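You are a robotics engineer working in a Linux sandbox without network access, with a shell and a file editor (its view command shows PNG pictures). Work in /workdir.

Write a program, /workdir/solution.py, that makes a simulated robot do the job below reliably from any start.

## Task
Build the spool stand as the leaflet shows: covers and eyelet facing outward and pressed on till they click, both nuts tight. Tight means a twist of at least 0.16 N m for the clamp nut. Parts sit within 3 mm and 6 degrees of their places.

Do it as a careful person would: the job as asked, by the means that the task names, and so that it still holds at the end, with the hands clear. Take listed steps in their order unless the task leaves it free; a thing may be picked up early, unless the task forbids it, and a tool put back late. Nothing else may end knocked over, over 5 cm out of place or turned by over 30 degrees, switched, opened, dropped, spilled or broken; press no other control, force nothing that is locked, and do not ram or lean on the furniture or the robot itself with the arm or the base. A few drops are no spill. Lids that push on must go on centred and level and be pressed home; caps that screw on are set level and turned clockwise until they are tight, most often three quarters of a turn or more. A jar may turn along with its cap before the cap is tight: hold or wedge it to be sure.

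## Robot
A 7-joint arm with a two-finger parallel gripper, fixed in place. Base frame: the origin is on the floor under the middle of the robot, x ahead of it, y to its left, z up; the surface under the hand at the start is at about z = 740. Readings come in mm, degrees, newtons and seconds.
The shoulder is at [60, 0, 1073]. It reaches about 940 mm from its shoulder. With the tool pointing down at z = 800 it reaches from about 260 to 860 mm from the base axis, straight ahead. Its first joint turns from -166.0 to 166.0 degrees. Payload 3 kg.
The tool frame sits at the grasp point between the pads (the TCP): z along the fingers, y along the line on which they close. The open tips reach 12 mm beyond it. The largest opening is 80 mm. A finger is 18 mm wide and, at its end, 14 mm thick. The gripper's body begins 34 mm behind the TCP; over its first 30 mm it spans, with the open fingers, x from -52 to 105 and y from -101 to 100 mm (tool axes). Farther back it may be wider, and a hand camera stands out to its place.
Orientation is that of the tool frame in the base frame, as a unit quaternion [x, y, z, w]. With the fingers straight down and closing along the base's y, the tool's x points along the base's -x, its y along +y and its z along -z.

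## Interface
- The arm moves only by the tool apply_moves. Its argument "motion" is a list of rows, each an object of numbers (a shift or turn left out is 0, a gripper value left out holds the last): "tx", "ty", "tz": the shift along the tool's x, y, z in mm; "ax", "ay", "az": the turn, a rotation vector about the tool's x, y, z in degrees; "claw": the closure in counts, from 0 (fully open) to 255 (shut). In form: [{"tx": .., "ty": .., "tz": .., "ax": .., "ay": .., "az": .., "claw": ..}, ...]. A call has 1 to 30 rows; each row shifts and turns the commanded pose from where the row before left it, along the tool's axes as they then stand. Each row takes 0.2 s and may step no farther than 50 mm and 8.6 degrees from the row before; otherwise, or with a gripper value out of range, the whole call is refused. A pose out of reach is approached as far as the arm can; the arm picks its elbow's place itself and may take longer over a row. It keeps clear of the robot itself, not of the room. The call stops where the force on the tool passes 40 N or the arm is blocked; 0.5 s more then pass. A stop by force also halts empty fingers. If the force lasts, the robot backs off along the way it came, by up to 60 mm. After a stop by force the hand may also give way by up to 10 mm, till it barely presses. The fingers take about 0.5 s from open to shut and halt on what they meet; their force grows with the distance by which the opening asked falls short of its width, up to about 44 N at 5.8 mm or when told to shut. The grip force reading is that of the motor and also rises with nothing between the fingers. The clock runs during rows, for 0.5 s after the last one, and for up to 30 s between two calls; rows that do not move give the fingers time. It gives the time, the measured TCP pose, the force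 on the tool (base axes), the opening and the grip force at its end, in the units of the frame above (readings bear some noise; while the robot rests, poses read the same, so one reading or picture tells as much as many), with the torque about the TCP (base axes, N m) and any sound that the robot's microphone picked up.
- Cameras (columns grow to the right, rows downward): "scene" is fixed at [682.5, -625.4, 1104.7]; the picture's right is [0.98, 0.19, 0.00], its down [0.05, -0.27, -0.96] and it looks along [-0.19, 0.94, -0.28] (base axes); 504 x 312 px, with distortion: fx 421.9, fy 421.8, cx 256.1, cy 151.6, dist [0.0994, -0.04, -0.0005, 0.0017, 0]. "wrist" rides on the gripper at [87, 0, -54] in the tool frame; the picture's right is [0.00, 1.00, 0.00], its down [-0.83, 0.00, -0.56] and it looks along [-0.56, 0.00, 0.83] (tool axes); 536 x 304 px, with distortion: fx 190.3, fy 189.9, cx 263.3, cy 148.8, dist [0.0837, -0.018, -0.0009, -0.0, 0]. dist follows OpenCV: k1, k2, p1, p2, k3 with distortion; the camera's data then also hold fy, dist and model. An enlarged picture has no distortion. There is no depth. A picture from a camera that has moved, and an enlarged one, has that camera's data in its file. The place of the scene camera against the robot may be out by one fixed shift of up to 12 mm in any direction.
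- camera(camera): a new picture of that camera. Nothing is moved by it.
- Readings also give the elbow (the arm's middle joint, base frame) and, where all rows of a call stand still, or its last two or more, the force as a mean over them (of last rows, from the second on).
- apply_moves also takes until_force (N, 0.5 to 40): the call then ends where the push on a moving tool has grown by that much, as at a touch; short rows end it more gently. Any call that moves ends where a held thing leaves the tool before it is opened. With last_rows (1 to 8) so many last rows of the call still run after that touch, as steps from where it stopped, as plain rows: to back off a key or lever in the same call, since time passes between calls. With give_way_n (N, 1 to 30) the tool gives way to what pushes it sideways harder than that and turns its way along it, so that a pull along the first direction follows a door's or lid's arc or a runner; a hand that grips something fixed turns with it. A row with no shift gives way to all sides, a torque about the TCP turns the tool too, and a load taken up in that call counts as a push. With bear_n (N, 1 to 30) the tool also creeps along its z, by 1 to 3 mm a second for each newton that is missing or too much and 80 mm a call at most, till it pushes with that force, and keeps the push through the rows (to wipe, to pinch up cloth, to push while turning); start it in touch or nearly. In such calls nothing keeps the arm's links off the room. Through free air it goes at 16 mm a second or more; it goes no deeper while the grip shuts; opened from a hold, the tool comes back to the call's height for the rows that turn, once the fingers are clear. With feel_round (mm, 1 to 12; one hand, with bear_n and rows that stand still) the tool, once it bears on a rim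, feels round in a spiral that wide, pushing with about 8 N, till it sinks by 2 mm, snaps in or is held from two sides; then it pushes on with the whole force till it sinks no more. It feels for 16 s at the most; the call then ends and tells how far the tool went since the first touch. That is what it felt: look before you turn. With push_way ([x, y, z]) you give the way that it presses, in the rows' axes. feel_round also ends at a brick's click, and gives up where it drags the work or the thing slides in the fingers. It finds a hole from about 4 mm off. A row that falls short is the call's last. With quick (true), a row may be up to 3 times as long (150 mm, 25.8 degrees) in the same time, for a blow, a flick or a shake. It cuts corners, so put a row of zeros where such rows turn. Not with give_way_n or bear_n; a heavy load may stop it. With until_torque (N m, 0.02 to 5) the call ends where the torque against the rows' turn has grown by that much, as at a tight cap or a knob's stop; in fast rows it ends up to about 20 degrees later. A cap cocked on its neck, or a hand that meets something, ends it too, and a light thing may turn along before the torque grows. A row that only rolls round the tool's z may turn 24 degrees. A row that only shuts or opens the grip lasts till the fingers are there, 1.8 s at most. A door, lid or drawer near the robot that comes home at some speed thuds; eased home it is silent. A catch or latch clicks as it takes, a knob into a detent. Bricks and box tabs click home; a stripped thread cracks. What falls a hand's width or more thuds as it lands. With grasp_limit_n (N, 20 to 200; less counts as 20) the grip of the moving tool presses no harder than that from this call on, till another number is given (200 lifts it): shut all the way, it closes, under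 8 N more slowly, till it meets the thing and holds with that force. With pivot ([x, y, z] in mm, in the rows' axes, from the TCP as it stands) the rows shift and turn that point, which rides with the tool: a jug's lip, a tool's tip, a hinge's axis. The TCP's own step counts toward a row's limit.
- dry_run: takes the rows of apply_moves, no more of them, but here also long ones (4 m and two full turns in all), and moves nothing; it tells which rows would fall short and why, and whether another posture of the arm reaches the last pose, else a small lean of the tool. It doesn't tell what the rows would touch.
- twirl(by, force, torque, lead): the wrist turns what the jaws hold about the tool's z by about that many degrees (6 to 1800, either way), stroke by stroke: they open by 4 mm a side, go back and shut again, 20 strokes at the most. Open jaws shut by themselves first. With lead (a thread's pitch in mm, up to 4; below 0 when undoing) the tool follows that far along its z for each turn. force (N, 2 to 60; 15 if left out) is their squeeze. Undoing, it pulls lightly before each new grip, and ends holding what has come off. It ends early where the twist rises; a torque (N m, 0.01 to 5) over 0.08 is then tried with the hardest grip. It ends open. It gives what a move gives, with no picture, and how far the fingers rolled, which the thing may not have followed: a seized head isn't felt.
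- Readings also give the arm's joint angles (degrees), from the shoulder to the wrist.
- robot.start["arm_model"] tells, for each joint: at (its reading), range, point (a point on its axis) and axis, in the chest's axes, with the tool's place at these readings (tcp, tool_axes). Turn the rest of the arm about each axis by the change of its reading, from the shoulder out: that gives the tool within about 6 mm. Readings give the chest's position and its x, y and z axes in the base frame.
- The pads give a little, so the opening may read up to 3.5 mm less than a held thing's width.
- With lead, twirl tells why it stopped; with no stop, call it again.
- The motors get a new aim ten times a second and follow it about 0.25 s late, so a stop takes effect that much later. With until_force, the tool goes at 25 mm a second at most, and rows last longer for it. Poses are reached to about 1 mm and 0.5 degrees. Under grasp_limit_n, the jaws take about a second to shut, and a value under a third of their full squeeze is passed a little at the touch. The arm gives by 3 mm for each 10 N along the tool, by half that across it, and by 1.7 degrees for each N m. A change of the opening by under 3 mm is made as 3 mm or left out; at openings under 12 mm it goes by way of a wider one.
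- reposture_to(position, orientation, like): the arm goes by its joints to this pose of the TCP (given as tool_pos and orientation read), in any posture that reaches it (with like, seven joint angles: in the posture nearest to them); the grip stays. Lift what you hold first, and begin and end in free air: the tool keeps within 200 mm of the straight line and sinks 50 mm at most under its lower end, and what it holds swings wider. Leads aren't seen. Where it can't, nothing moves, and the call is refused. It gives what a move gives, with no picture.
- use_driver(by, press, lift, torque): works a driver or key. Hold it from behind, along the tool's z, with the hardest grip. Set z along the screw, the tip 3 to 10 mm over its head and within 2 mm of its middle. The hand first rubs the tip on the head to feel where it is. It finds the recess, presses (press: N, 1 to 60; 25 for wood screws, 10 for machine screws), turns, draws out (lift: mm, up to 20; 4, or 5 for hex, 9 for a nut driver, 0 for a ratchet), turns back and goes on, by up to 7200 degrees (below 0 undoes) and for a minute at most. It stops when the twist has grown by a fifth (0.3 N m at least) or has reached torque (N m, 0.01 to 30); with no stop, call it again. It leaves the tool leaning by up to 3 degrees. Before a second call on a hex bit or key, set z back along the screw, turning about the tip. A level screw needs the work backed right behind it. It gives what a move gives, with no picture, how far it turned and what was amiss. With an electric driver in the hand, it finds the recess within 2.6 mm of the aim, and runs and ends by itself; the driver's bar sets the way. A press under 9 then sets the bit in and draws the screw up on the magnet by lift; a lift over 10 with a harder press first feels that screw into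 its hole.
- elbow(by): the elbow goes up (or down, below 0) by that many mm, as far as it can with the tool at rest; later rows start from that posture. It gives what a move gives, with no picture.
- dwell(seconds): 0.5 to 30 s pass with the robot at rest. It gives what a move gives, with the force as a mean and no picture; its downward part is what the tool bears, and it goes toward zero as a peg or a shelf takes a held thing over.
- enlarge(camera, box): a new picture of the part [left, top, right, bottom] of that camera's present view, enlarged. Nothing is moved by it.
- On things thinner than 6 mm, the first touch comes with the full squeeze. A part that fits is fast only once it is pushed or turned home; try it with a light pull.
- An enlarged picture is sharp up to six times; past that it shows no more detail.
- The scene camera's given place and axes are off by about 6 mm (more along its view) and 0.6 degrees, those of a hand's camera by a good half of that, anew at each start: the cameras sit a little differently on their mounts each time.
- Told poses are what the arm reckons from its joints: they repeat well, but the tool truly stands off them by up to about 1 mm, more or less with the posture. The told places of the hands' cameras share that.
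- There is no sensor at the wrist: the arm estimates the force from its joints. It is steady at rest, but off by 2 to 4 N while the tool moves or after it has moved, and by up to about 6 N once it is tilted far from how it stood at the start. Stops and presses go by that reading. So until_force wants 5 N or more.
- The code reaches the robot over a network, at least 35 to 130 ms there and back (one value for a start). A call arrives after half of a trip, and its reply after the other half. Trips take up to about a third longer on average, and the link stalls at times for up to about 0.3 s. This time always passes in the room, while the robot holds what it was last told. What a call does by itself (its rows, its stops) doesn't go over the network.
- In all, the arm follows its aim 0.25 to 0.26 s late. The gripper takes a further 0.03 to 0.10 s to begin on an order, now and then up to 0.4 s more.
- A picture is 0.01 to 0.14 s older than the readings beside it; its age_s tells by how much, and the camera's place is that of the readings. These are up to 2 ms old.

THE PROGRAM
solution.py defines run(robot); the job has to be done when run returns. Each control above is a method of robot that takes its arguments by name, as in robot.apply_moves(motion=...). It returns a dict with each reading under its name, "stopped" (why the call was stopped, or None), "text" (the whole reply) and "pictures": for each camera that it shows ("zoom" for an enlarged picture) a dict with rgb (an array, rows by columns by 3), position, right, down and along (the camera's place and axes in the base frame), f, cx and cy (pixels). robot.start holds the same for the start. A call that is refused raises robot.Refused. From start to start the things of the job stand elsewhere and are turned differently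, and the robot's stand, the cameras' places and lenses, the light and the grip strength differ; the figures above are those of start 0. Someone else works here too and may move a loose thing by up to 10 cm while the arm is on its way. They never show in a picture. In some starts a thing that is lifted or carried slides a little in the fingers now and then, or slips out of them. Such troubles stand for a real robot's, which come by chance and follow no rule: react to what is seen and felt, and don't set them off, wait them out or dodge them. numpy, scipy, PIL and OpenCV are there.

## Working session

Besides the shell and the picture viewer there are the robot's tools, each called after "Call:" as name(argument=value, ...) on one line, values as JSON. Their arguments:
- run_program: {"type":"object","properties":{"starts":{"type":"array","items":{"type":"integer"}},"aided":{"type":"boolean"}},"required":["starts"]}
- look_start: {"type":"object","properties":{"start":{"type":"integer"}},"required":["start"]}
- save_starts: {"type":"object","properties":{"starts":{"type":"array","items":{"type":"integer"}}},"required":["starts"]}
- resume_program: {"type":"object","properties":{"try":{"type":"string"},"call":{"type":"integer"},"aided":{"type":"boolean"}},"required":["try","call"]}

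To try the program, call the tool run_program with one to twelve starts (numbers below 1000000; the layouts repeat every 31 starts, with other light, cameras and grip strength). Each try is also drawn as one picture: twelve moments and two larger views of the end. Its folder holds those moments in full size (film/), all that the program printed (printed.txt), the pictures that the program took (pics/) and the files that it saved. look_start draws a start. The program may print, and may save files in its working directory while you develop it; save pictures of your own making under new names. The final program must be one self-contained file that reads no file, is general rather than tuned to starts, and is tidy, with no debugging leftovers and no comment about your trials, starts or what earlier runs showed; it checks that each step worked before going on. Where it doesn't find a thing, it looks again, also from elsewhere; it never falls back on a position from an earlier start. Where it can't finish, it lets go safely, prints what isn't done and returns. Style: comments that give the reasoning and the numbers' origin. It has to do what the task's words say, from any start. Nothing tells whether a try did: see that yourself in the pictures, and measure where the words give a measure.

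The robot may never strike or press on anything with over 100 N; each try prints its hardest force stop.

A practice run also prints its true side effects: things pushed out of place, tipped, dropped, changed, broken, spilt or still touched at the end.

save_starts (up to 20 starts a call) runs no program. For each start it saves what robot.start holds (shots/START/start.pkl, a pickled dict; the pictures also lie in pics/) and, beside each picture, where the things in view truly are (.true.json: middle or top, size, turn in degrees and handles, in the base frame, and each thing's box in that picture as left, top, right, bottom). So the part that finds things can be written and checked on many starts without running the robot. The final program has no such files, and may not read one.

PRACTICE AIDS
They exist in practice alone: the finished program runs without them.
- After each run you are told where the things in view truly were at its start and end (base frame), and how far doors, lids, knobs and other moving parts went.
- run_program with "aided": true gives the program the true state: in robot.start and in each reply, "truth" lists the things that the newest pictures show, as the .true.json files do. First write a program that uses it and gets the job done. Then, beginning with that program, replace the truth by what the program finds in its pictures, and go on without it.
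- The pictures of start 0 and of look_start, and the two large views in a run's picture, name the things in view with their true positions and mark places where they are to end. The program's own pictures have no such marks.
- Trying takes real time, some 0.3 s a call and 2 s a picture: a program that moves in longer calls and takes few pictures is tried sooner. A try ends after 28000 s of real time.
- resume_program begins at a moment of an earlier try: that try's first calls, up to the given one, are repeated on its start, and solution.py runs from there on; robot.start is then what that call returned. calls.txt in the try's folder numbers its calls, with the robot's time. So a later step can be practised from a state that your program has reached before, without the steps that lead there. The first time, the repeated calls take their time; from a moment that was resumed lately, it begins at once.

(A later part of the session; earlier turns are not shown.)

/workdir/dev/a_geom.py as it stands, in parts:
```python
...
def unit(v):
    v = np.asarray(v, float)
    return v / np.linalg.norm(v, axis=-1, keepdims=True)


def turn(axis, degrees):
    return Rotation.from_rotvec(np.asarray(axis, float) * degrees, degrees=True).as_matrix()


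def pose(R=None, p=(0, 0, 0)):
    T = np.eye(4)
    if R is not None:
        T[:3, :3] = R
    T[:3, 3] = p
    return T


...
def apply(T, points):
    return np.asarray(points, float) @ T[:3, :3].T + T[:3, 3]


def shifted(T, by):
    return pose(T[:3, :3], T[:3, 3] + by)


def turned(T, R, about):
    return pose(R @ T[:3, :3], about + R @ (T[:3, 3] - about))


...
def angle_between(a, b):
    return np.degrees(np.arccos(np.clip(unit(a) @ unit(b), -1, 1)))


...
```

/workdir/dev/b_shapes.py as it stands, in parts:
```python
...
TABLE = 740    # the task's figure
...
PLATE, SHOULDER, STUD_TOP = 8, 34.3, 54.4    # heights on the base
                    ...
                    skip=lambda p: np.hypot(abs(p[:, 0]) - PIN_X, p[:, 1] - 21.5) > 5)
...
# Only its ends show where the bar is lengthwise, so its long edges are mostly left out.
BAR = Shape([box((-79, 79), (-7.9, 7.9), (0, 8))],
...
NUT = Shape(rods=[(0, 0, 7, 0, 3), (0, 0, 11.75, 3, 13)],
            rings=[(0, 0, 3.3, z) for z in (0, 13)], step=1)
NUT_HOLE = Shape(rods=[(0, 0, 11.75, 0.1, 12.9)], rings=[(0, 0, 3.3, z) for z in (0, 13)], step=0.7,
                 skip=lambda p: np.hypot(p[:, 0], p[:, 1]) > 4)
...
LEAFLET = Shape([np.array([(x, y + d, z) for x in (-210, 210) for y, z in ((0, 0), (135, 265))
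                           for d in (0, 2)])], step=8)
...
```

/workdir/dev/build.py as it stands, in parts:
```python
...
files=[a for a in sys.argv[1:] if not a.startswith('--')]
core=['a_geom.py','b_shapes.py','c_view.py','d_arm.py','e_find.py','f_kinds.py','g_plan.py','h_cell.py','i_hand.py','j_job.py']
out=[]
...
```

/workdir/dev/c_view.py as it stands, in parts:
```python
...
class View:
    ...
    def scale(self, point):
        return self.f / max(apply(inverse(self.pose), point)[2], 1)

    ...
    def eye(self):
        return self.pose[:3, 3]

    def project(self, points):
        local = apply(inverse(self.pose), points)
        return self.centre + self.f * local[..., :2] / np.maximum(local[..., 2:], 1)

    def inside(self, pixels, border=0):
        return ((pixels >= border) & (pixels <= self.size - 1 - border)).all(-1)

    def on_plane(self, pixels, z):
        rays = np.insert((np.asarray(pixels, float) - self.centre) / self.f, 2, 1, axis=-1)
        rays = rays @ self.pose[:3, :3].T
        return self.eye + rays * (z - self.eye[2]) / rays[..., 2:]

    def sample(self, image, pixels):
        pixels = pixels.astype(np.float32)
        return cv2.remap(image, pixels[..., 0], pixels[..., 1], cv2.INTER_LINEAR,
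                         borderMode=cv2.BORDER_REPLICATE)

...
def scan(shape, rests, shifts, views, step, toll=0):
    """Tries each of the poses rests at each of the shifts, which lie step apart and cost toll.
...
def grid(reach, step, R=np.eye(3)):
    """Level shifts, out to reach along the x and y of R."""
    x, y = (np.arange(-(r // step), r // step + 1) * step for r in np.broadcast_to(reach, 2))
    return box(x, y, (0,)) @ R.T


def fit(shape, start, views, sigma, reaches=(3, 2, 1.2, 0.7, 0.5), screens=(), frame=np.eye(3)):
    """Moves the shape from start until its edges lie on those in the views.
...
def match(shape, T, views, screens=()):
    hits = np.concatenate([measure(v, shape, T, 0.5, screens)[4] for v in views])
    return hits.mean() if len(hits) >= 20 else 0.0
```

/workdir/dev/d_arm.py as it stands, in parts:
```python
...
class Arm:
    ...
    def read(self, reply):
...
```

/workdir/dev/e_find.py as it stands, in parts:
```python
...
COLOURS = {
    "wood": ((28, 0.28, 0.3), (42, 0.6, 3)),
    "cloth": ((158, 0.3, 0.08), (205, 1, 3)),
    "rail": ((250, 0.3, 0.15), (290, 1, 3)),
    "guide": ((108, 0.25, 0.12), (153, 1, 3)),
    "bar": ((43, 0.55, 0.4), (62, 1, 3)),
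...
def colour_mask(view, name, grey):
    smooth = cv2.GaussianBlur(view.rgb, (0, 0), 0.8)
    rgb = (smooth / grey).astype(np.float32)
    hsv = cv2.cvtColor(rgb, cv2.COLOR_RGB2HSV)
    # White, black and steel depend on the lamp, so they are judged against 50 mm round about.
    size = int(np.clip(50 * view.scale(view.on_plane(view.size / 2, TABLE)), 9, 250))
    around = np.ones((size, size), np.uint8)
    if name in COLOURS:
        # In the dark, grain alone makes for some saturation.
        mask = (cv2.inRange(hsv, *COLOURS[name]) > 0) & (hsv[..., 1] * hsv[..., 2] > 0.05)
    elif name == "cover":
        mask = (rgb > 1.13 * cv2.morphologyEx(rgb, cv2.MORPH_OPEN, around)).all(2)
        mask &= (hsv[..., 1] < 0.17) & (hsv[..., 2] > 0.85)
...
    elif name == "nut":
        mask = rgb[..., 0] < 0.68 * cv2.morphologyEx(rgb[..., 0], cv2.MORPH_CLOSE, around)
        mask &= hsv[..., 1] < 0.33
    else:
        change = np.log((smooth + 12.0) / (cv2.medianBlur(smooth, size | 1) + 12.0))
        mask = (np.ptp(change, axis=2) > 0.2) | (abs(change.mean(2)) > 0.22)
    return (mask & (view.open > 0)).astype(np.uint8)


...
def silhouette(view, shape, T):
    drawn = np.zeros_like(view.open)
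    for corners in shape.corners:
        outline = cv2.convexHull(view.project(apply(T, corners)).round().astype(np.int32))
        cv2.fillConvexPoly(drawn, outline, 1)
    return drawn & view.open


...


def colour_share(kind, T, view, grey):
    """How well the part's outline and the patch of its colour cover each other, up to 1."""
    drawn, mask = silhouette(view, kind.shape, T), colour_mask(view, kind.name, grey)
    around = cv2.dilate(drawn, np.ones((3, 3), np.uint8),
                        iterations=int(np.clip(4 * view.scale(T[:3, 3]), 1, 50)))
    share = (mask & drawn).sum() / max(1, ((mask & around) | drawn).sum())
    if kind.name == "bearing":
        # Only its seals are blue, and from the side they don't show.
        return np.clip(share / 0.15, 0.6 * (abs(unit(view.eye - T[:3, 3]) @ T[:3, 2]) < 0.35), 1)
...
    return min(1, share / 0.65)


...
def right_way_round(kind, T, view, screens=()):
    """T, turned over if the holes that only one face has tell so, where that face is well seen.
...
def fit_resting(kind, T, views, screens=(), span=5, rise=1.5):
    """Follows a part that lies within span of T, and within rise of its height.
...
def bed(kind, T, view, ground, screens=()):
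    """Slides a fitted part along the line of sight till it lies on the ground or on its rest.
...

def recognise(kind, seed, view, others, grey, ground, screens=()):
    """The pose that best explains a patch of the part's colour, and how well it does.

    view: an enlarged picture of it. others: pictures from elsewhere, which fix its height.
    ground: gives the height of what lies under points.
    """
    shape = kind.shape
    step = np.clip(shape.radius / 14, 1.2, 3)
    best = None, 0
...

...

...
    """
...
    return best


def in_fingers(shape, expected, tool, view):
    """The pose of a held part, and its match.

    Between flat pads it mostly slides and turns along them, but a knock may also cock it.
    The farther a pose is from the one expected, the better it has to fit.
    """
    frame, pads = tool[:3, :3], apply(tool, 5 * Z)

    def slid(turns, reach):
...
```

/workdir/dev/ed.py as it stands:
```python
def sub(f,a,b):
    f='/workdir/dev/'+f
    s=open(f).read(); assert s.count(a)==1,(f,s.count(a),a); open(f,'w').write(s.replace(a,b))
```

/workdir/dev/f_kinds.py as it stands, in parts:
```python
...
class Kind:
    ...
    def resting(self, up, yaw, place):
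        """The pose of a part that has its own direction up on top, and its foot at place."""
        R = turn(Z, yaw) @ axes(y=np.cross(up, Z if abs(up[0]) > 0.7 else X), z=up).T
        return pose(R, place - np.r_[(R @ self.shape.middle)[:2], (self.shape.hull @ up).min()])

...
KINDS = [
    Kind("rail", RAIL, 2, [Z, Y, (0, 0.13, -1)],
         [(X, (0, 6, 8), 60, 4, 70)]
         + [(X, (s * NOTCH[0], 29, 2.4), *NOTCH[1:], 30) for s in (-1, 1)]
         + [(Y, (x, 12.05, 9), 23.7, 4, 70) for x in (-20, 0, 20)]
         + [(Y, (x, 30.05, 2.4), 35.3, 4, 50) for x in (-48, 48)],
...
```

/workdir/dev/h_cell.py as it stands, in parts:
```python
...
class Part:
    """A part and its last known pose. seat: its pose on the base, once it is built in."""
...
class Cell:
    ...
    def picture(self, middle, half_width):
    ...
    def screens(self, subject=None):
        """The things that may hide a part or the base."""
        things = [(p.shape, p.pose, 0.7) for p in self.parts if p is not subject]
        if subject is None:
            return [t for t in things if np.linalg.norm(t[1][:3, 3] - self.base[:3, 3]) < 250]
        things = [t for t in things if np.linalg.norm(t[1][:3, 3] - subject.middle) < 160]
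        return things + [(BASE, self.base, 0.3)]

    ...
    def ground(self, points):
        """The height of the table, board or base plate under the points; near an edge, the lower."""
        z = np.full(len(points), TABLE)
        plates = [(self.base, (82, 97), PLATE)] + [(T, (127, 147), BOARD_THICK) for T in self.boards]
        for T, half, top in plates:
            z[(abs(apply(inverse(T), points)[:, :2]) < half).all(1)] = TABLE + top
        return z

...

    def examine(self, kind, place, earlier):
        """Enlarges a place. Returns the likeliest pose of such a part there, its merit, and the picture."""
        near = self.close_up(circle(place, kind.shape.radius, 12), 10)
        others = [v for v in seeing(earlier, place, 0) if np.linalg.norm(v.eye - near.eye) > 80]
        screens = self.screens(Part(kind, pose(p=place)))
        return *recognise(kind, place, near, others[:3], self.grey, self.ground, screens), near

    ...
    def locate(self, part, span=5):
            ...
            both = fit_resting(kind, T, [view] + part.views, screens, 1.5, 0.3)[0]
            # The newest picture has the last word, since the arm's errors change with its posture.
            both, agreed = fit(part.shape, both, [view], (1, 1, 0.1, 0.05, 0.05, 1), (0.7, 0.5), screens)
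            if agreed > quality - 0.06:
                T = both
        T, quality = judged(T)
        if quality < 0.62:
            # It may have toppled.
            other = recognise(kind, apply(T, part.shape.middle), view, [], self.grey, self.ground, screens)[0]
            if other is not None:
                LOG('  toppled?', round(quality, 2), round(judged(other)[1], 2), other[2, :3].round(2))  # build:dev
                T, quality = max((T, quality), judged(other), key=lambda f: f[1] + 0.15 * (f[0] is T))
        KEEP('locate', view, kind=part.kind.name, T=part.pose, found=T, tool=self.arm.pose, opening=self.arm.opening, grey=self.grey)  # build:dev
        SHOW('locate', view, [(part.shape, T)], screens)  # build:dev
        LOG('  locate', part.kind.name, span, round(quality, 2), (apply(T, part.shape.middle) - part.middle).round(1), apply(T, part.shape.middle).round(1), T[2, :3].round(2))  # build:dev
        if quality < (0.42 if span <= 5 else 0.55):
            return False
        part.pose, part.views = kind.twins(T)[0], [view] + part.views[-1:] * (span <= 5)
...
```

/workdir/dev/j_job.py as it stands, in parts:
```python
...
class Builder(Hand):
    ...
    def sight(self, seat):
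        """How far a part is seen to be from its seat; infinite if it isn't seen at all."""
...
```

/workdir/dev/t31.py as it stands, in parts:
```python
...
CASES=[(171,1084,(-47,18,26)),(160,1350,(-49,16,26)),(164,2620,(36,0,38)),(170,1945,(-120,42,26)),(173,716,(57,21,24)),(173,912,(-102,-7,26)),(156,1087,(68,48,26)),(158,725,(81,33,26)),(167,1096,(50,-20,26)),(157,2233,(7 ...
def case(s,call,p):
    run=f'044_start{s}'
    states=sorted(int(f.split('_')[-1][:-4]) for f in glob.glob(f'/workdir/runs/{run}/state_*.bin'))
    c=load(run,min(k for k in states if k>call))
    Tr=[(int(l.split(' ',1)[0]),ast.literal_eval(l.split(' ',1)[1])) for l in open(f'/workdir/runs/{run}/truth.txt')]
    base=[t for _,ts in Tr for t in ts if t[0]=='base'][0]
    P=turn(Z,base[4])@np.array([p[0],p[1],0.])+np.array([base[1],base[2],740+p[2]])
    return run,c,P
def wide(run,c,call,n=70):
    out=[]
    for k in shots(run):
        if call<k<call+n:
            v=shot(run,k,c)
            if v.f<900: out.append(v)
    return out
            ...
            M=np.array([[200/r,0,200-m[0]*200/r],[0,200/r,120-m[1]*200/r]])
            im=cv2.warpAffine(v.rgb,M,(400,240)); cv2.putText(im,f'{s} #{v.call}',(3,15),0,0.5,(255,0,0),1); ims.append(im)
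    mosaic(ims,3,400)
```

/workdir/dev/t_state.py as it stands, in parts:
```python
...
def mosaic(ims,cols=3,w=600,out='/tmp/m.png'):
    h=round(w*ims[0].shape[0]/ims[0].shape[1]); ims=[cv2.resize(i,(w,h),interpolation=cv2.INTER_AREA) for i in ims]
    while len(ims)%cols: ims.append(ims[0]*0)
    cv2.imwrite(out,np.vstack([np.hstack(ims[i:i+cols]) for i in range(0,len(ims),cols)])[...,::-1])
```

View /tmp/m.png

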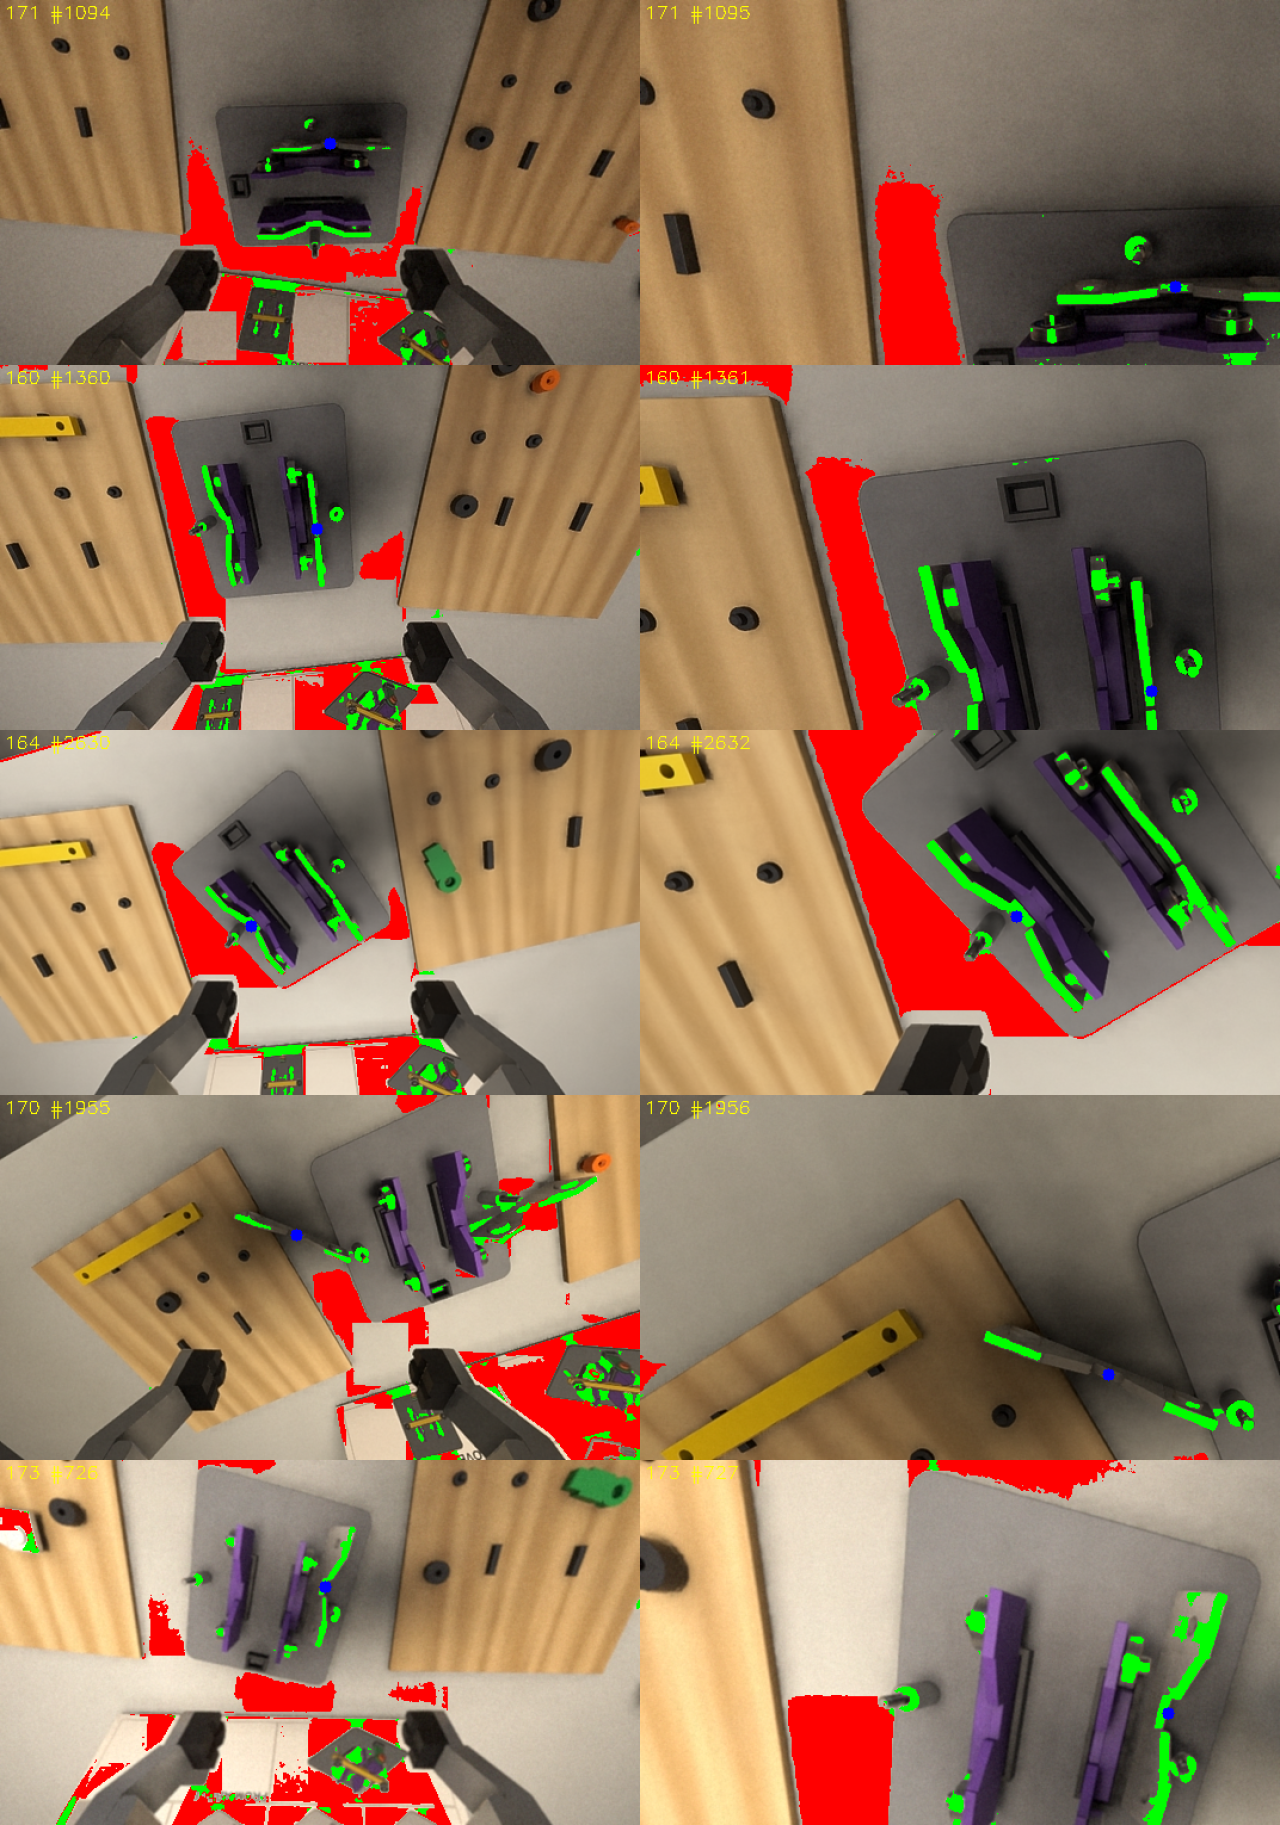

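```bash
cd /workdir/dev; cat ed.py; PYTHONPATH=. python3 - <<'E'
from ed import sub
sub('e_find.py','''    # White, black and steel depend on the lamp, so they are judged against 50 mm round about.
    size = int(np.clip(50 * view.scale(view.on_plane(view.size / 2, TABLE)), 9, 250))
''','''    # White, black and steel depend on the lamp, so they are judged against 50 mm round about.
    size = int(np.clip(50 * view.scale(view.on_plane(view.size / 2, TABLE)), 9, 250))
''')
sub('e_find.py','''    elif name == "nut":
        mask = rgb[..., 0] < 0.68''','''    elif name == "rim":
        # A cover on its edge has its faces in shade, and shows as a bright strip 5 mm wide.
        pale, disc = rgb.min(2), cv2.getStructuringElement(cv2.MORPH_ELLIPSE, (size // 3 | 1,) * 2)
        mask = pale > np.maximum(1.17 * cv2.morphologyEx(pale, cv2.MORPH_OPEN, disc), 0.4)
        mask &= hsv[..., 1] < 0.17
    elif name == "nut":
        mask = rgb[..., 0] < 0.68''')
sub('e_find.py','''        return np.clip(share / 0.15, 0.6 * (abs(unit(view.eye - T[:3, 3]) @ T[:3, 2]) < 0.35), 1)
''','''        return np.clip(share / 0.15, 0.6 * (abs(unit(view.eye - T[:3, 3]) @ T[:3, 2]) < 0.35), 1)
    if kind.name == "cover" and T[2, 1] > 0.45:
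        share = max(share, covered(view, colour_mask(view, "rim", grey), apply(T, COVER_RIM)[None])[0])
''')
sub('e_find.py','''def colour_share(kind, T, view, grey):''','''def covered(view, mask, lines):
    """For each line of points, the share of them that lie on the mask."""
    pixels = view.project(lines)
    return (view.sample(mask.astype(np.float32), pixels) * view.inside(pixels)).mean(1)


def colour_share(kind, T, view, grey):''')
sub('e_find.py','''def in_fingers(''','''def standing_cover(kind, views, grey, known):
    """The pose of a cover on its edge, upright or leaning, whose rim best covers the bright strips.

    Pixels of the first view's strips are tried as the top of one of its lobes. known: things
    with strips of their own. Returns the pose and the share of the rim that is borne out.
    """
    masks = [colour_mask(view, "rim", grey) for view in views]
    for (view, mask), (shape, T) in itertools.product(zip(views, masks), known):
        mask[cv2.dilate(silhouette(view, shape, T), np.ones((3, 3))) > 0] = 0
    pixels = np.random.default_rng(0).permutation(np.argwhere(masks[0])[:, ::-1])[:300]
    masks, best = [cv2.GaussianBlur(mask.astype(np.float32), (0, 0), 1) for mask in masks], (None, 0)
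    for lean, yaw in itertools.product(range(-60, 61, 15), range(0, 360, 3)) if len(pixels) else ():
        T = kind.resting(turn(X, lean) @ Y, yaw, (TABLE + PLATE) * Z)
        rim = apply(T, COVER_RIM)
        shifts = views[0].on_plane(pixels, rim[2, 2]) - rim[2]
        share = np.mean([covered(v, mask, rim + shifts[:, None]) for v, mask in zip(views, masks)], axis=0)
        if share.max() - abs(lean) / 1000 > best[1]:
            best = shifted(T, shifts[share.argmax()]), share.max() - abs(lean) / 1000
    return best


def in_fingers(''')
sub('b_shapes.py','''# Only its ends show where''','''COVER_RIM = np.array([(x, np.interp(abs(x), (8.6, 8.7, 30.2, 30.3), (13.2, 20.4, 33.4, 35.3)), 2.5)
                      for x in range(-55, 56, 5)])
# Only its ends show where''')
E
cat > t33.py <<'E'
from t31 import *
K={k.name:k for k in KINDS}; kind=K['cover']
ims=[]
for s,call,p in CASES[int(sys.argv[1]):int(sys.argv[2])]:
    run,c,P=case(s,call,p)
    c.parts=[q for q in c.parts if q.seat is not None]
    vs=[v for v in wide(run,c,call,40) if v.f<250 and v.eye[2]>900][:3]
    for i,v in enumerate(vs):
        t=time.time()
        known=[(q.shape,q.pose) for q in c.parts if q.kind is kind]+[(LEAFLET,c.leaflet)]
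        T,sh=standing_cover(kind,[v]+vs[:i][-2:],c.grey,known)
        print(s,v.call,round(sh,2),None if T is None else ((apply(T,kind.shape.middle)-P).round(), round(np.degrees(np.arcsin(T[2,2])))),round(time.time()-t,1))
E
python3 t33.py 0 16
```

```text
def sub(f,a,b):
    f='/workdir/dev/'+f
    s=open(f).read(); assert s.count(a)==1,(f,s.count(a),a); open(f,'w').write(s.replace(a,b))
171 1094 0.43 (array([ 1., -1., -0.]), 0) 1.0
171 1102 0.71 (array([ 1.,  2., -0.]), 0) 1.5
171 1109 0.8 (array([ 1.,  2., -0.]), 0) 2.2
160 1360 0.97 (array([ 2., -2., -0.]), 0) 0.8
160 1369 0.98 (array([ 2., -2., -0.]), 0) 1.5
160 1376 0.97 (array([ 1.,  1., -0.]), 0) 2.2
164 2630 0.94 (array([-73.,  53., -12.]), 0) 0.9
164 2638 0.93 (array([-73.,  55., -12.]), 0) 1.6
164 2646 0.95 (array([-73.,  54., -12.]), 0) 2.1
170 1955 0.57 (array([-98., 199.,   0.]), 15) 0.8
170 1963 0.72 (array([ 2., -1., -0.]), 0) 1.5
170 1969 0.66 (array([ 1., -0., -0.]), 0) 2.1
173 726 0.9 (array([ 2., -3.,  1.]), 30) 0.8
173 734 0.86 (array([ 1., -3.,  1.]), 30) 1.5
173 740 0.89 (array([ 2., -1., -0.]), -30) 2.2
173 922 0.83 (array([ 2., -0., -0.]), 0) 0.9
173 929 0.89 (array([-2., -3., -0.]), 0) 1.6
173 940 0.89 (array([ 3., -0., -0.]), 0) 2.2
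156 1097 0.9 (array([-1., -3., -0.]), 0) 1.0
156 1106 0.95 (array([ 0., -1., -0.]), 0) 1.7
156 1112 0.92 (array([-1., -2., -0.]), 0) 2.3
158 735 0.97 (array([ 0., -2., -0.]), 0) 0.9
158 743 0.78 (array([-1., -2., -0.]), 0) 1.6
158 749 0.84 (array([ 2., -4., -0.]), 0) 2.4
167 1106 0.73 (array([-4.,  2., -0.]), 0) 0.8
167 1114 0.76 (array([-3.,  2., -0.]), 0) 1.4
167 1123 0.82 (array([-2., -0., -0.]), 0) 2.2
157 2243 0.94 (array([-2.,  1., -0.]), 0) 0.9
157 2251 0.95 (array([ 0., -1., -0.]), 0) 1.4
157 2260 0.79 (array([ 2.,  1., -0.]), 0) 2.1
157 2527 0.97 (array([-1.,  0., -0.]), 0) 0.8
157 2533 0.97 (array([-0., -2., -0.]), 0) 1.5
157 2542 0.96 (array([ 1., -2., -0.]), 0) 2.1
163 1056 0.43 (array([ 229., -224.,   14.]), 0) 0.8
163 1064 0.26 (array([32., 40., 14.]), 0) 1.4
163 1072 0.29 (array([-9.,  2., 12.]), -30) 2.1
156 876 0.9 (array([  4.,   4., -20.]), 0) 0.9
156 882 0.63 (array([ -2.,  -5., -20.]), 0) 1.5
156 891 0.49 (array([  1., -12., -20.]), 0) 2.3
171 757 0.63 (array([-3., -0.,  4.]), 15) 1.0
171 764 0.43 (array([ 3., -4.,  4.]), 0) 1.5
171 774 0.53 (array([-2., -2.,  4.]), 15) 2.3
172 715 0.81 (array([ 1.,  0., -0.]), 0) 0.9
172 723 0.81 (array([-2.,  1., -0.]), 0) 1.4
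172 731 0.85 (array([-0., -2., -0.]), 0) 2.2
170 1722 0.61 (array([  7.,   3., -25.]), -15) 0.8
170 1732 0.54 (array([  2.,  -6., -24.]), 0) 1.5
170 1739 0.52 (array([ 12.,   3., -24.]), 0) 2.1
```

```bash
cd /workdir/dev; PYTHONPATH=. python3 - <<'E'
from ed import sub
s=open('e_find.py').read()
a=s.index('def recognise('); b=s.index('def in_fingers(')
new='''def guess_resting(kind, seed, view, ground):
    """For each way of resting, the poses that best explain a patch of the part's colour at seed."""
    shape = kind.shape
    step = np.clip(shape.radius / 14, 1.2, 3)
    for up in kind.lies:
        yaws = [0] if kind.round and abs(up[2]) > 0.9 else range(0, 360, 6 if step > 2.5 else 10)
        rests = [kind.resting(up, a, np.r_[seed[:2], ground([seed]) + 2]) for a in yaws]
        # The patch's middle was taken at a guessed height, so it is off along the line of sight.
        ray = view.eye - seed
        rests = [shifted(T, np.r_[ray[:2] / ray[2] * (apply(T, shape.middle) - seed)[2], 0])
                 for T in rests]
        starts = scan(shape, rests, grid(4 + 0.3 * shape.radius, step), [view], step)
        rivals = [T for T in starts if angle_between(T[:3, 0], starts[0][:3, 0]) > 40]
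        yield from starts[:1] + rivals[:1]


def guess_standing(kind, view, grey, known):
    """The poses, either way round, of a cover on its edge whose rim lies on the bright strips.

    Their pixels are tried as the top of one of its lobes. known: things with strips of their own.
    """
    mask = colour_mask(view, "rim", grey)
    for shape, T in known:
        mask[cv2.dilate(silhouette(view, shape, T), np.ones((3, 3))) > 0] = 0
    pixels = np.random.default_rng(0).permutation(np.argwhere(mask)[:, ::-1])[:300]
    mask, guesses, best = cv2.GaussianBlur(mask.astype(np.float32), (0, 0), 1), [], 0.4
    for lean, yaw in itertools.product(range(-60, 61, 15), range(0, 360, 3)) if len(pixels) else ():
        T = kind.resting(turn(X, lean) @ Y, yaw, (TABLE + PLATE) * Z)
        rim = apply(T, COVER_RIM)
        shifts = view.on_plane(pixels, rim[2, 2]) - rim[2]
        share = covered(view, mask, rim + shifts[:, None]) - abs(lean) / 1000
        if share.max() > best:
            T, best = shifted(T, shifts[share.argmax()]), share.max()
            guesses = [T, T @ turned(np.eye(4), turn(Y, 180), kind.holes[1] * Z)]
    return guesses


def recognise(kind, guesses, view, others, grey, ground, screens=()):
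    """Refines guesses at a part's pose. Returns the best, and how well it explains the picture.

    view: an enlarged picture of it. others: pictures from elsewhere, which fix its height.
    ground: gives the height of what lies under points.
    """
    shape, best = kind.shape, (None, 0)
    for T in guesses:
        T = fit(shape, T, [view] + others, (3, 3, 3, 0.02, 0.02, 4), (4, 3, 2, 1.5), screens)[0]
        if colour_share(kind, T, view, grey) > 0.6:
            T = fit_resting(kind, T, [view] + others, screens, 3)[0]
        T, merit = bed(kind, right_way_round(kind, T, view, screens), view, ground, screens)
        merit *= colour_share(kind, T, view, grey)
        # Any straight edge would do for a white part that is mostly out of the picture.
        in_sight = covered(view, view.open, apply(T, shape.points)[None])[0]
        merit *= in_sight ** (0.7 if kind.name in COLOURS else 2)
        # The eyelet's rest, a black ring, differs from a nut mainly by its wider hole.
        if shape is NUT and abs(T[2, 2]) > 0.7:
            merit *= min(1, 0.5 + match(NUT_HOLE, T, [view], screens))
        merit += 0.07 * (T[2, 2] > 0.9)
        if merit > best[1]:
            best = T, merit
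    return best


'''
open('e_find.py','w').write(s[:a]+new+s[b:])
sub('h_cell.py','''    def examine(self, kind, place, earlier):''','''    def examine(self, kind, place, earlier, guesses=()):''')
sub('h_cell.py','''        return *recognise(kind, place, near, others[:3], self.grey, self.ground, screens), near''','''        guesses = guesses or guess_resting(kind, place, near, self.ground)
        return *recognise(kind, guesses, near, others[:3], self.grey, self.ground, screens), near''')
sub('h_cell.py','''            other = recognise(kind, apply(T, part.shape.middle), view, [], self.grey, self.ground, screens)[0]
''','''            guesses = guess_resting(kind, apply(T, part.shape.middle), view, self.ground)
            other = recognise(kind, guesses, view, [], self.grey, self.ground, screens)[0]
''')
E
cat > t33.py <<'E'
from t31 import *
K={k.name:k for k in KINDS}; kind=K['cover']
ims=[]
for s,call,p in CASES[int(sys.argv[1]):int(sys.argv[2])]:
    run,c,P=case(s,call,p)
    c.parts=[q for q in c.parts if q.seat is not None]
    allv=wide(run,c,call,40)
    vs=[v for v in allv if v.f<250 and v.eye[2]>900][:3]
    for i,v in enumerate(vs):
        t=time.time()
        known=[(q.shape,q.pose) for q in c.parts if q.kind is kind]+[(LEAFLET,c.leaflet)]
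        G=guess_standing(kind,v,c.grey,known)
        if not G: print(s,v.call,'none'); continue
        m=apply(G[0],kind.shape.middle)
        near=max((w for w in allv if np.linalg.norm(w.eye-v.eye)<3),key=lambda w:w.inside(w.project(apply(G[0],kind.shape.hull)),3).all()*w.f)
        scr=c.screens(Part(kind,pose(p=m)))
        T,merit=recognise(kind,G,near,[o for o in vs[:i] if np.linalg.norm(o.eye-v.eye)>80],c.grey,c.ground,scr)
        if T is None: print(s,v.call,'None'); continue
        print(s,v.call,round(near.f),round(merit,2),round(colour_share(kind,T,near,c.grey),2),(m-P).round(),(apply(T,kind.shape.middle)-P).round(),(T[:3,2]@c.base[:3,:3]).round(2),round(time.time()-t,1))
E
python3 t33.py 0 16
```

```text
171 1094 400 0.85 1 [ 1. -1. -0.] [ 0. -0. -0.] [-1.    0.01  0.  ] 1.2
171 1102 400 0.88 1 [-1. -0. -0.] [ 0. -0. -0.] [-1.    0.01  0.  ] 1.6
171 1109 390 0.87 1 [-0. -1. -0.] [ 2.  2. -0.] [ 1.   -0.01 -0.  ] 1.8
160 1360 390 0.93 1 [ 2. -2. -0.] [ 1.  0. -0.] [-1.  0.  0.] 1.1
160 1369 400 0.94 1 [ 2. -2. -0.] [ 0.  0. -0.] [-1.  0.  0.] 1.5
160 1376 390 0.89 1 [ 1.  1. -0.] [ 2. -1. -0.] [ 1. -0. -0.] 1.6
164 2630 390 0.78 1 [-73.  53. -12.] [-73.  53. -12.] [-1. -0.  0.] 1.4
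164 2638 200 0.73 1 [-72.  52. -12.] [-73.  52. -12.] [-1.  0.  0.] 1.6
164 2646 390 0.82 1 [-72.  53. -12.] [-73.  52. -12.] [-1. -0.  0.] 2.0
170 1955 200 0.52 0.91 [-98. 199.   0.] [-102.  192.    8.] [-0.16  0.99  0.03] 1.4
170 1963 200 0.72 1 [ 2. -1. -0.] [ 2. -1. -0.] [-0.71 -0.71 -0.  ] 1.5
170 1969 597 0.41 1 [-100.  200.   -0.] [-101.  200.   -0.] [ 0.23 -0.97 -0.  ] 2.8
173 726 200 0.83 1 [ 2. -3.  1.] [ 0.  0. -0.] [ 0.89 -0.02 -0.46] 1.3
173 734 200 0.8 1 [ 2. -2.  1.] [ 0.  0. -0.] [ 0.89 -0.02 -0.46] 1.2
173 740 200 0.64 1 [ 2. -4.  1.] [ 0. -0. -0.] [ 0.88 -0.02 -0.48] 2.3
173 922 390 0.7 1 [ 2. -0. -0.] [-0.  0. -0.] [ 0.71 -0.7   0.  ] 1.3
173 929 476 0.7 1 [-1. -2. -0.] [-0. -2. -0.] [-0.71  0.7  -0.  ] 1.6
173 940 390 0.69 1 [ 3. -0. -0.] [ 1.  0. -0.] [ 0.71 -0.7   0.  ] 1.8
156 1097 400 0.92 1 [-1. -3. -0.] [-0.  1. -0.] [ 0.96 -0.29  0.  ] 1.3
156 1106 400 0.75 1 [ 0. -1. -0.] [-1.  1. -0.] [ 0.96 -0.29  0.  ] 1.6
156 1112 389 0.94 1 [ 0.  1. -0.] [-0.  1. -0.] [ 0.96 -0.29  0.  ] 1.9
158 735 200 0.89 1 [ 0. -2. -0.] [ 1. -1. -0.] [1.   0.07 0.  ] 1.1
158 743 200 0.31 0.94 [ 3.  1. -0.] [ 1. -1. -0.] [1.   0.08 0.  ] 1.1
158 749 200 0.85 1 [ 4. -2. -0.] [ 3. -3. -0.] [-1.   -0.08 -0.  ] 1.4
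167 1106 401 0.83 1 [-4.  2. -0.] [-1.  1. -0.] [1.   0.01 0.  ] 1.3
167 1114 200 0.54 1 [-5.  2. -0.] [-4.  3. -0.] [-1.   -0.01 -0.  ] 1.5
167 1123 200 0.84 1 [-2. -0. -0.] [-1.  1. -0.] [1.   0.01 0.  ] 1.6
157 2243 200 0.9 1 [-2.  1. -0.] [ 1. -0. -0.] [ 1.   -0.05  0.  ] 1.1
157 2251 401 0.89 1 [ 0. -1. -0.] [ 1.  0. -0.] [ 1.   -0.05  0.  ] 1.1
157 2260 200 0.16 1 [-314.  133.   -1.] [-320.  136.   -9.] [ 0.11  0.95 -0.28] 1.2
157 2527 200 0.89 1 [-1.  0. -0.] [ 1. -1. -0.] [1. 0. 0.] 1.1
157 2533 401 0.92 1 [-0. -2. -0.] [ 1. -1. -0.] [1. 0. 0.] 1.1
157 2542 200 0.88 1 [ 1. -2. -0.] [ 1. -1. -0.] [1. 0. 0.] 1.5
163 1056 200 0.05 0.79 [ 229. -224.   14.] [ 237. -229.   14.] [-0.44  0.9  -0.  ] 1.3
163 1064 none
163 1072 585 0.71 1 [-23.   9.  14.] [-24.  14.  13.] [ 0.99 -0.   -0.17] 2.8
156 876 401 0.48 1 [  4.   4. -20.] [  4.   3. -20.] [ 0.94 -0.34  0.  ] 1.6
156 882 200 0.66 1 [ -3.  -1. -20.] [ -2.  -2. -20.] [ 0.88 -0.47  0.  ] 2.0
156 891 619 0.31 1 [ 12.   1. -20.] [ 12.   1. -20.] [ 0.98 -0.18  0.  ] 2.9
171 757 401 0.11 0.19 [-3. -0.  4.] [-7. -8.  4.] [-0.97  0.09 -0.23] 1.4
171 764 502 0.32 1 [2. 1. 2.] [1. 1. 3.] [-0.87  0.07  0.5 ] 1.7
171 774 624 0.21 1 [0. 2. 3.] [4. 3. 3.] [ 0.86 -0.11  0.5 ] 2.9
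172 715 200 0.8 1 [ 1.  0. -0.] [-2.  1. -0.] [-1.    0.01 -0.  ] 1.2
172 723 200 0.49 1 [-2.  1. -0.] [-2.  2. -0.] [-1.  0. -0.] 1.4
172 731 200 0.95 1 [ 1. -1. -0.] [ 1. -0. -0.] [ 1. -0.  0.] 1.6
170 1722 390 0.31 0.78 [  7.   3. -25.] [  5.   2. -24.] [-0.28  0.96  0.  ] 1.6
170 1732 401 0.32 1 [  1.  -7. -24.] [ -3.  -3. -24.] [0.01 1.   0.  ] 2.2
170 1739 598 0.27 1 [ 19.  -3. -25.] [ 17.  -0. -24.] [ 0.33 -0.94 -0.  ] 2.8
```

```bash
cd /workdir/dev; grep -n "def distance" -A12 a_geom.py; cat > t34.py <<'E'
from t31 import *
import t31
ims=[]
for s,call,p in [(155,271,(52,-1,33)),(157,208,(1,-13,32)),(163,1046,(62,-3,12)),(157,2517,(47,-17,26)),(156,1087,(68,48,26))]:
    run=f'044_start{s}'
    try: run,c,P=case(s,call,p)
    except ValueError: print('no state'); continue
    vs=[v for v in wide(run,c,call) if v.inside(v.project(P),40) and v.eye[2]>850]
    seen=[]
    for v in sorted(vs,key=lambda v:-v.f):
        if all(np.linalg.norm(v.eye-o.eye)>5 for o in seen): seen.append(v)
    seen=sorted(seen,key=lambda v:v.call)[:3]
    for v in seen+[None]*(3-len(seen)):
        if v is None: ims.append(np.zeros((240,400,3),np.uint8)); continue
        m=v.project(P); r=100*v.scale(P)
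        M=np.array([[200/r,0,200-m[0]*200/r],[0,200/r,120-m[1]*200/r]])
        im=cv2.warpAffine(v.rgb,M,(400,240)); cv2.putText(im,f'{s} #{v.call}',(3,15),0,0.5,(255,0,0),1); ims.append(im)
mosaic(ims,3,400)
E
python3 t34.py; grep -A14 "#271 DROP" ../runs/044_start155/log.txt | cut -c1-150;  grep -A14 "#2517 DROP" ../runs/044_start157/log.txt | cut -c1-150
```

```text
161:    def distance(self, points):
162-        """Distance to the solid (a little short off corners); below 0 inside it."""
163-        d = points @ self.planes[:, :3].T + self.planes[:, 3]
164-        return np.maximum.reduceat(d, self.first, axis=1).min(1)
165-
166-    def hides(self, eye, points, grow=-0.12):
167-        """Which of the points the solid hides from the eye (all in the shape's own frame)."""
168-        start = points @ self.planes[:, :3].T + self.planes[:, 3] - grow
169-        rate = (eye - points) @ self.planes[:, :3].T
170-        rate[abs(rate) < 1e-9] = 1e-9
171-        t = -start / rate
172-        enter = np.maximum.reduceat(np.where(rate < 0, t, 0), self.first, axis=1)
173-        leave = np.minimum.reduceat(np.where(rate > 0, t, 1), self.first, axis=1)
468 #271 DROP rail [49 -2 92]
471 #274 STEP 1 rail 952
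475 #283 seed rail [563 248] 0.79 ([542.2 264.2 772.2] [0 1 -0.04])
481 #291 seed rail [563 251] 0.56 ([542.7 264.1 772.7] [0.01 1 -0.02])
491 #298 seed rail [567 253] 0.86 ([542.2 264.3 772] [0 1 -0.04])
491 #300 seed rail [538 231] 0.78 ([542 264.3 772.4] [0.01 1 -0.04])
510 #308 seed rail [566 258] 0.67 ([541.9 264 772] [-0.01 1 -0.02])
524 #315 seed rail [566 243] 0.8 ([542 264 772.4] [-0.01 1 -0.03])
560 #365 seed rail [564 248] 0.82 ([541.3 263.5 772.2] [-0.01 1 -0.04])
572 #379 seed rail [559 256] 0.71 ([541.6 263.8 772.8] [-0.02 1 -0.03])
600 #403 SETBACK Setback('no rail in sight')
602 #404 STEP 1 rail 1162
602 #404 raise elbow [-24.5 20.8 85.8 136.3 -23.6 59.2 18]
612 #413 seed rail [559 255] 0.78 ([541.1 263.8 773.3] [-0.04 1 -0.03])
617 #421 seed rail [566 248] 0.69 ([542.3 263.9 770.8] [0 1 0])
3328 #2517 DROP cover [50 -1 87]
3332 #2520 STEP 6 cover 7564
3334 #2523 base 0.71 [0.15 -0.05 0.09] [-0.05 -0.03 -0.03] 740.19
3334 #2523 host 0.72 [0.04 0.01 0.02] [1.3 0.3 -0.4]
3334 #2524 confirm bearing 0.94 [-0.3 0 1.7] [1.3 -0.5 0]
3334 #2525 confirm bearing 0.83 [0.1 -0.4 2.3] [1.3 -0.3 0]
3342 #2538 seed cover [508 569] 0.08 ([500.6 554 751.7] [0 0 1])
3342 #2539 seed cover [713 612] 0.34 ([733.7 631.7 743.7] [0 0 1])
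3342 #2540 seed cover [573 765] 0.19 ([588.6 771 743.7] [0 0 1])
3350 #2547 seed cover [595 380] 0.24 ([625.7 387.8 743.8] [0 0 1])
3350 #2548 seed cover [553 280] 0.13 ([555.4 251.5 743.7] [0 0 1])
3350 #2549 seed cover [750 466] 0.12 ([737.2 457 743.7] [0 0 1])
3350 #2550 seed cover [556 693] 0.09 ([568.8 721.4 751.8] [0 0 1])
3361 #2557 seed cover [448 505] 0.31 ([452.8 504.7 751.7] [0 0 1])
3371 #2564 seed cover [592 376] 0.25 ([615.8 381.1 743.8] [0 0 1])
```

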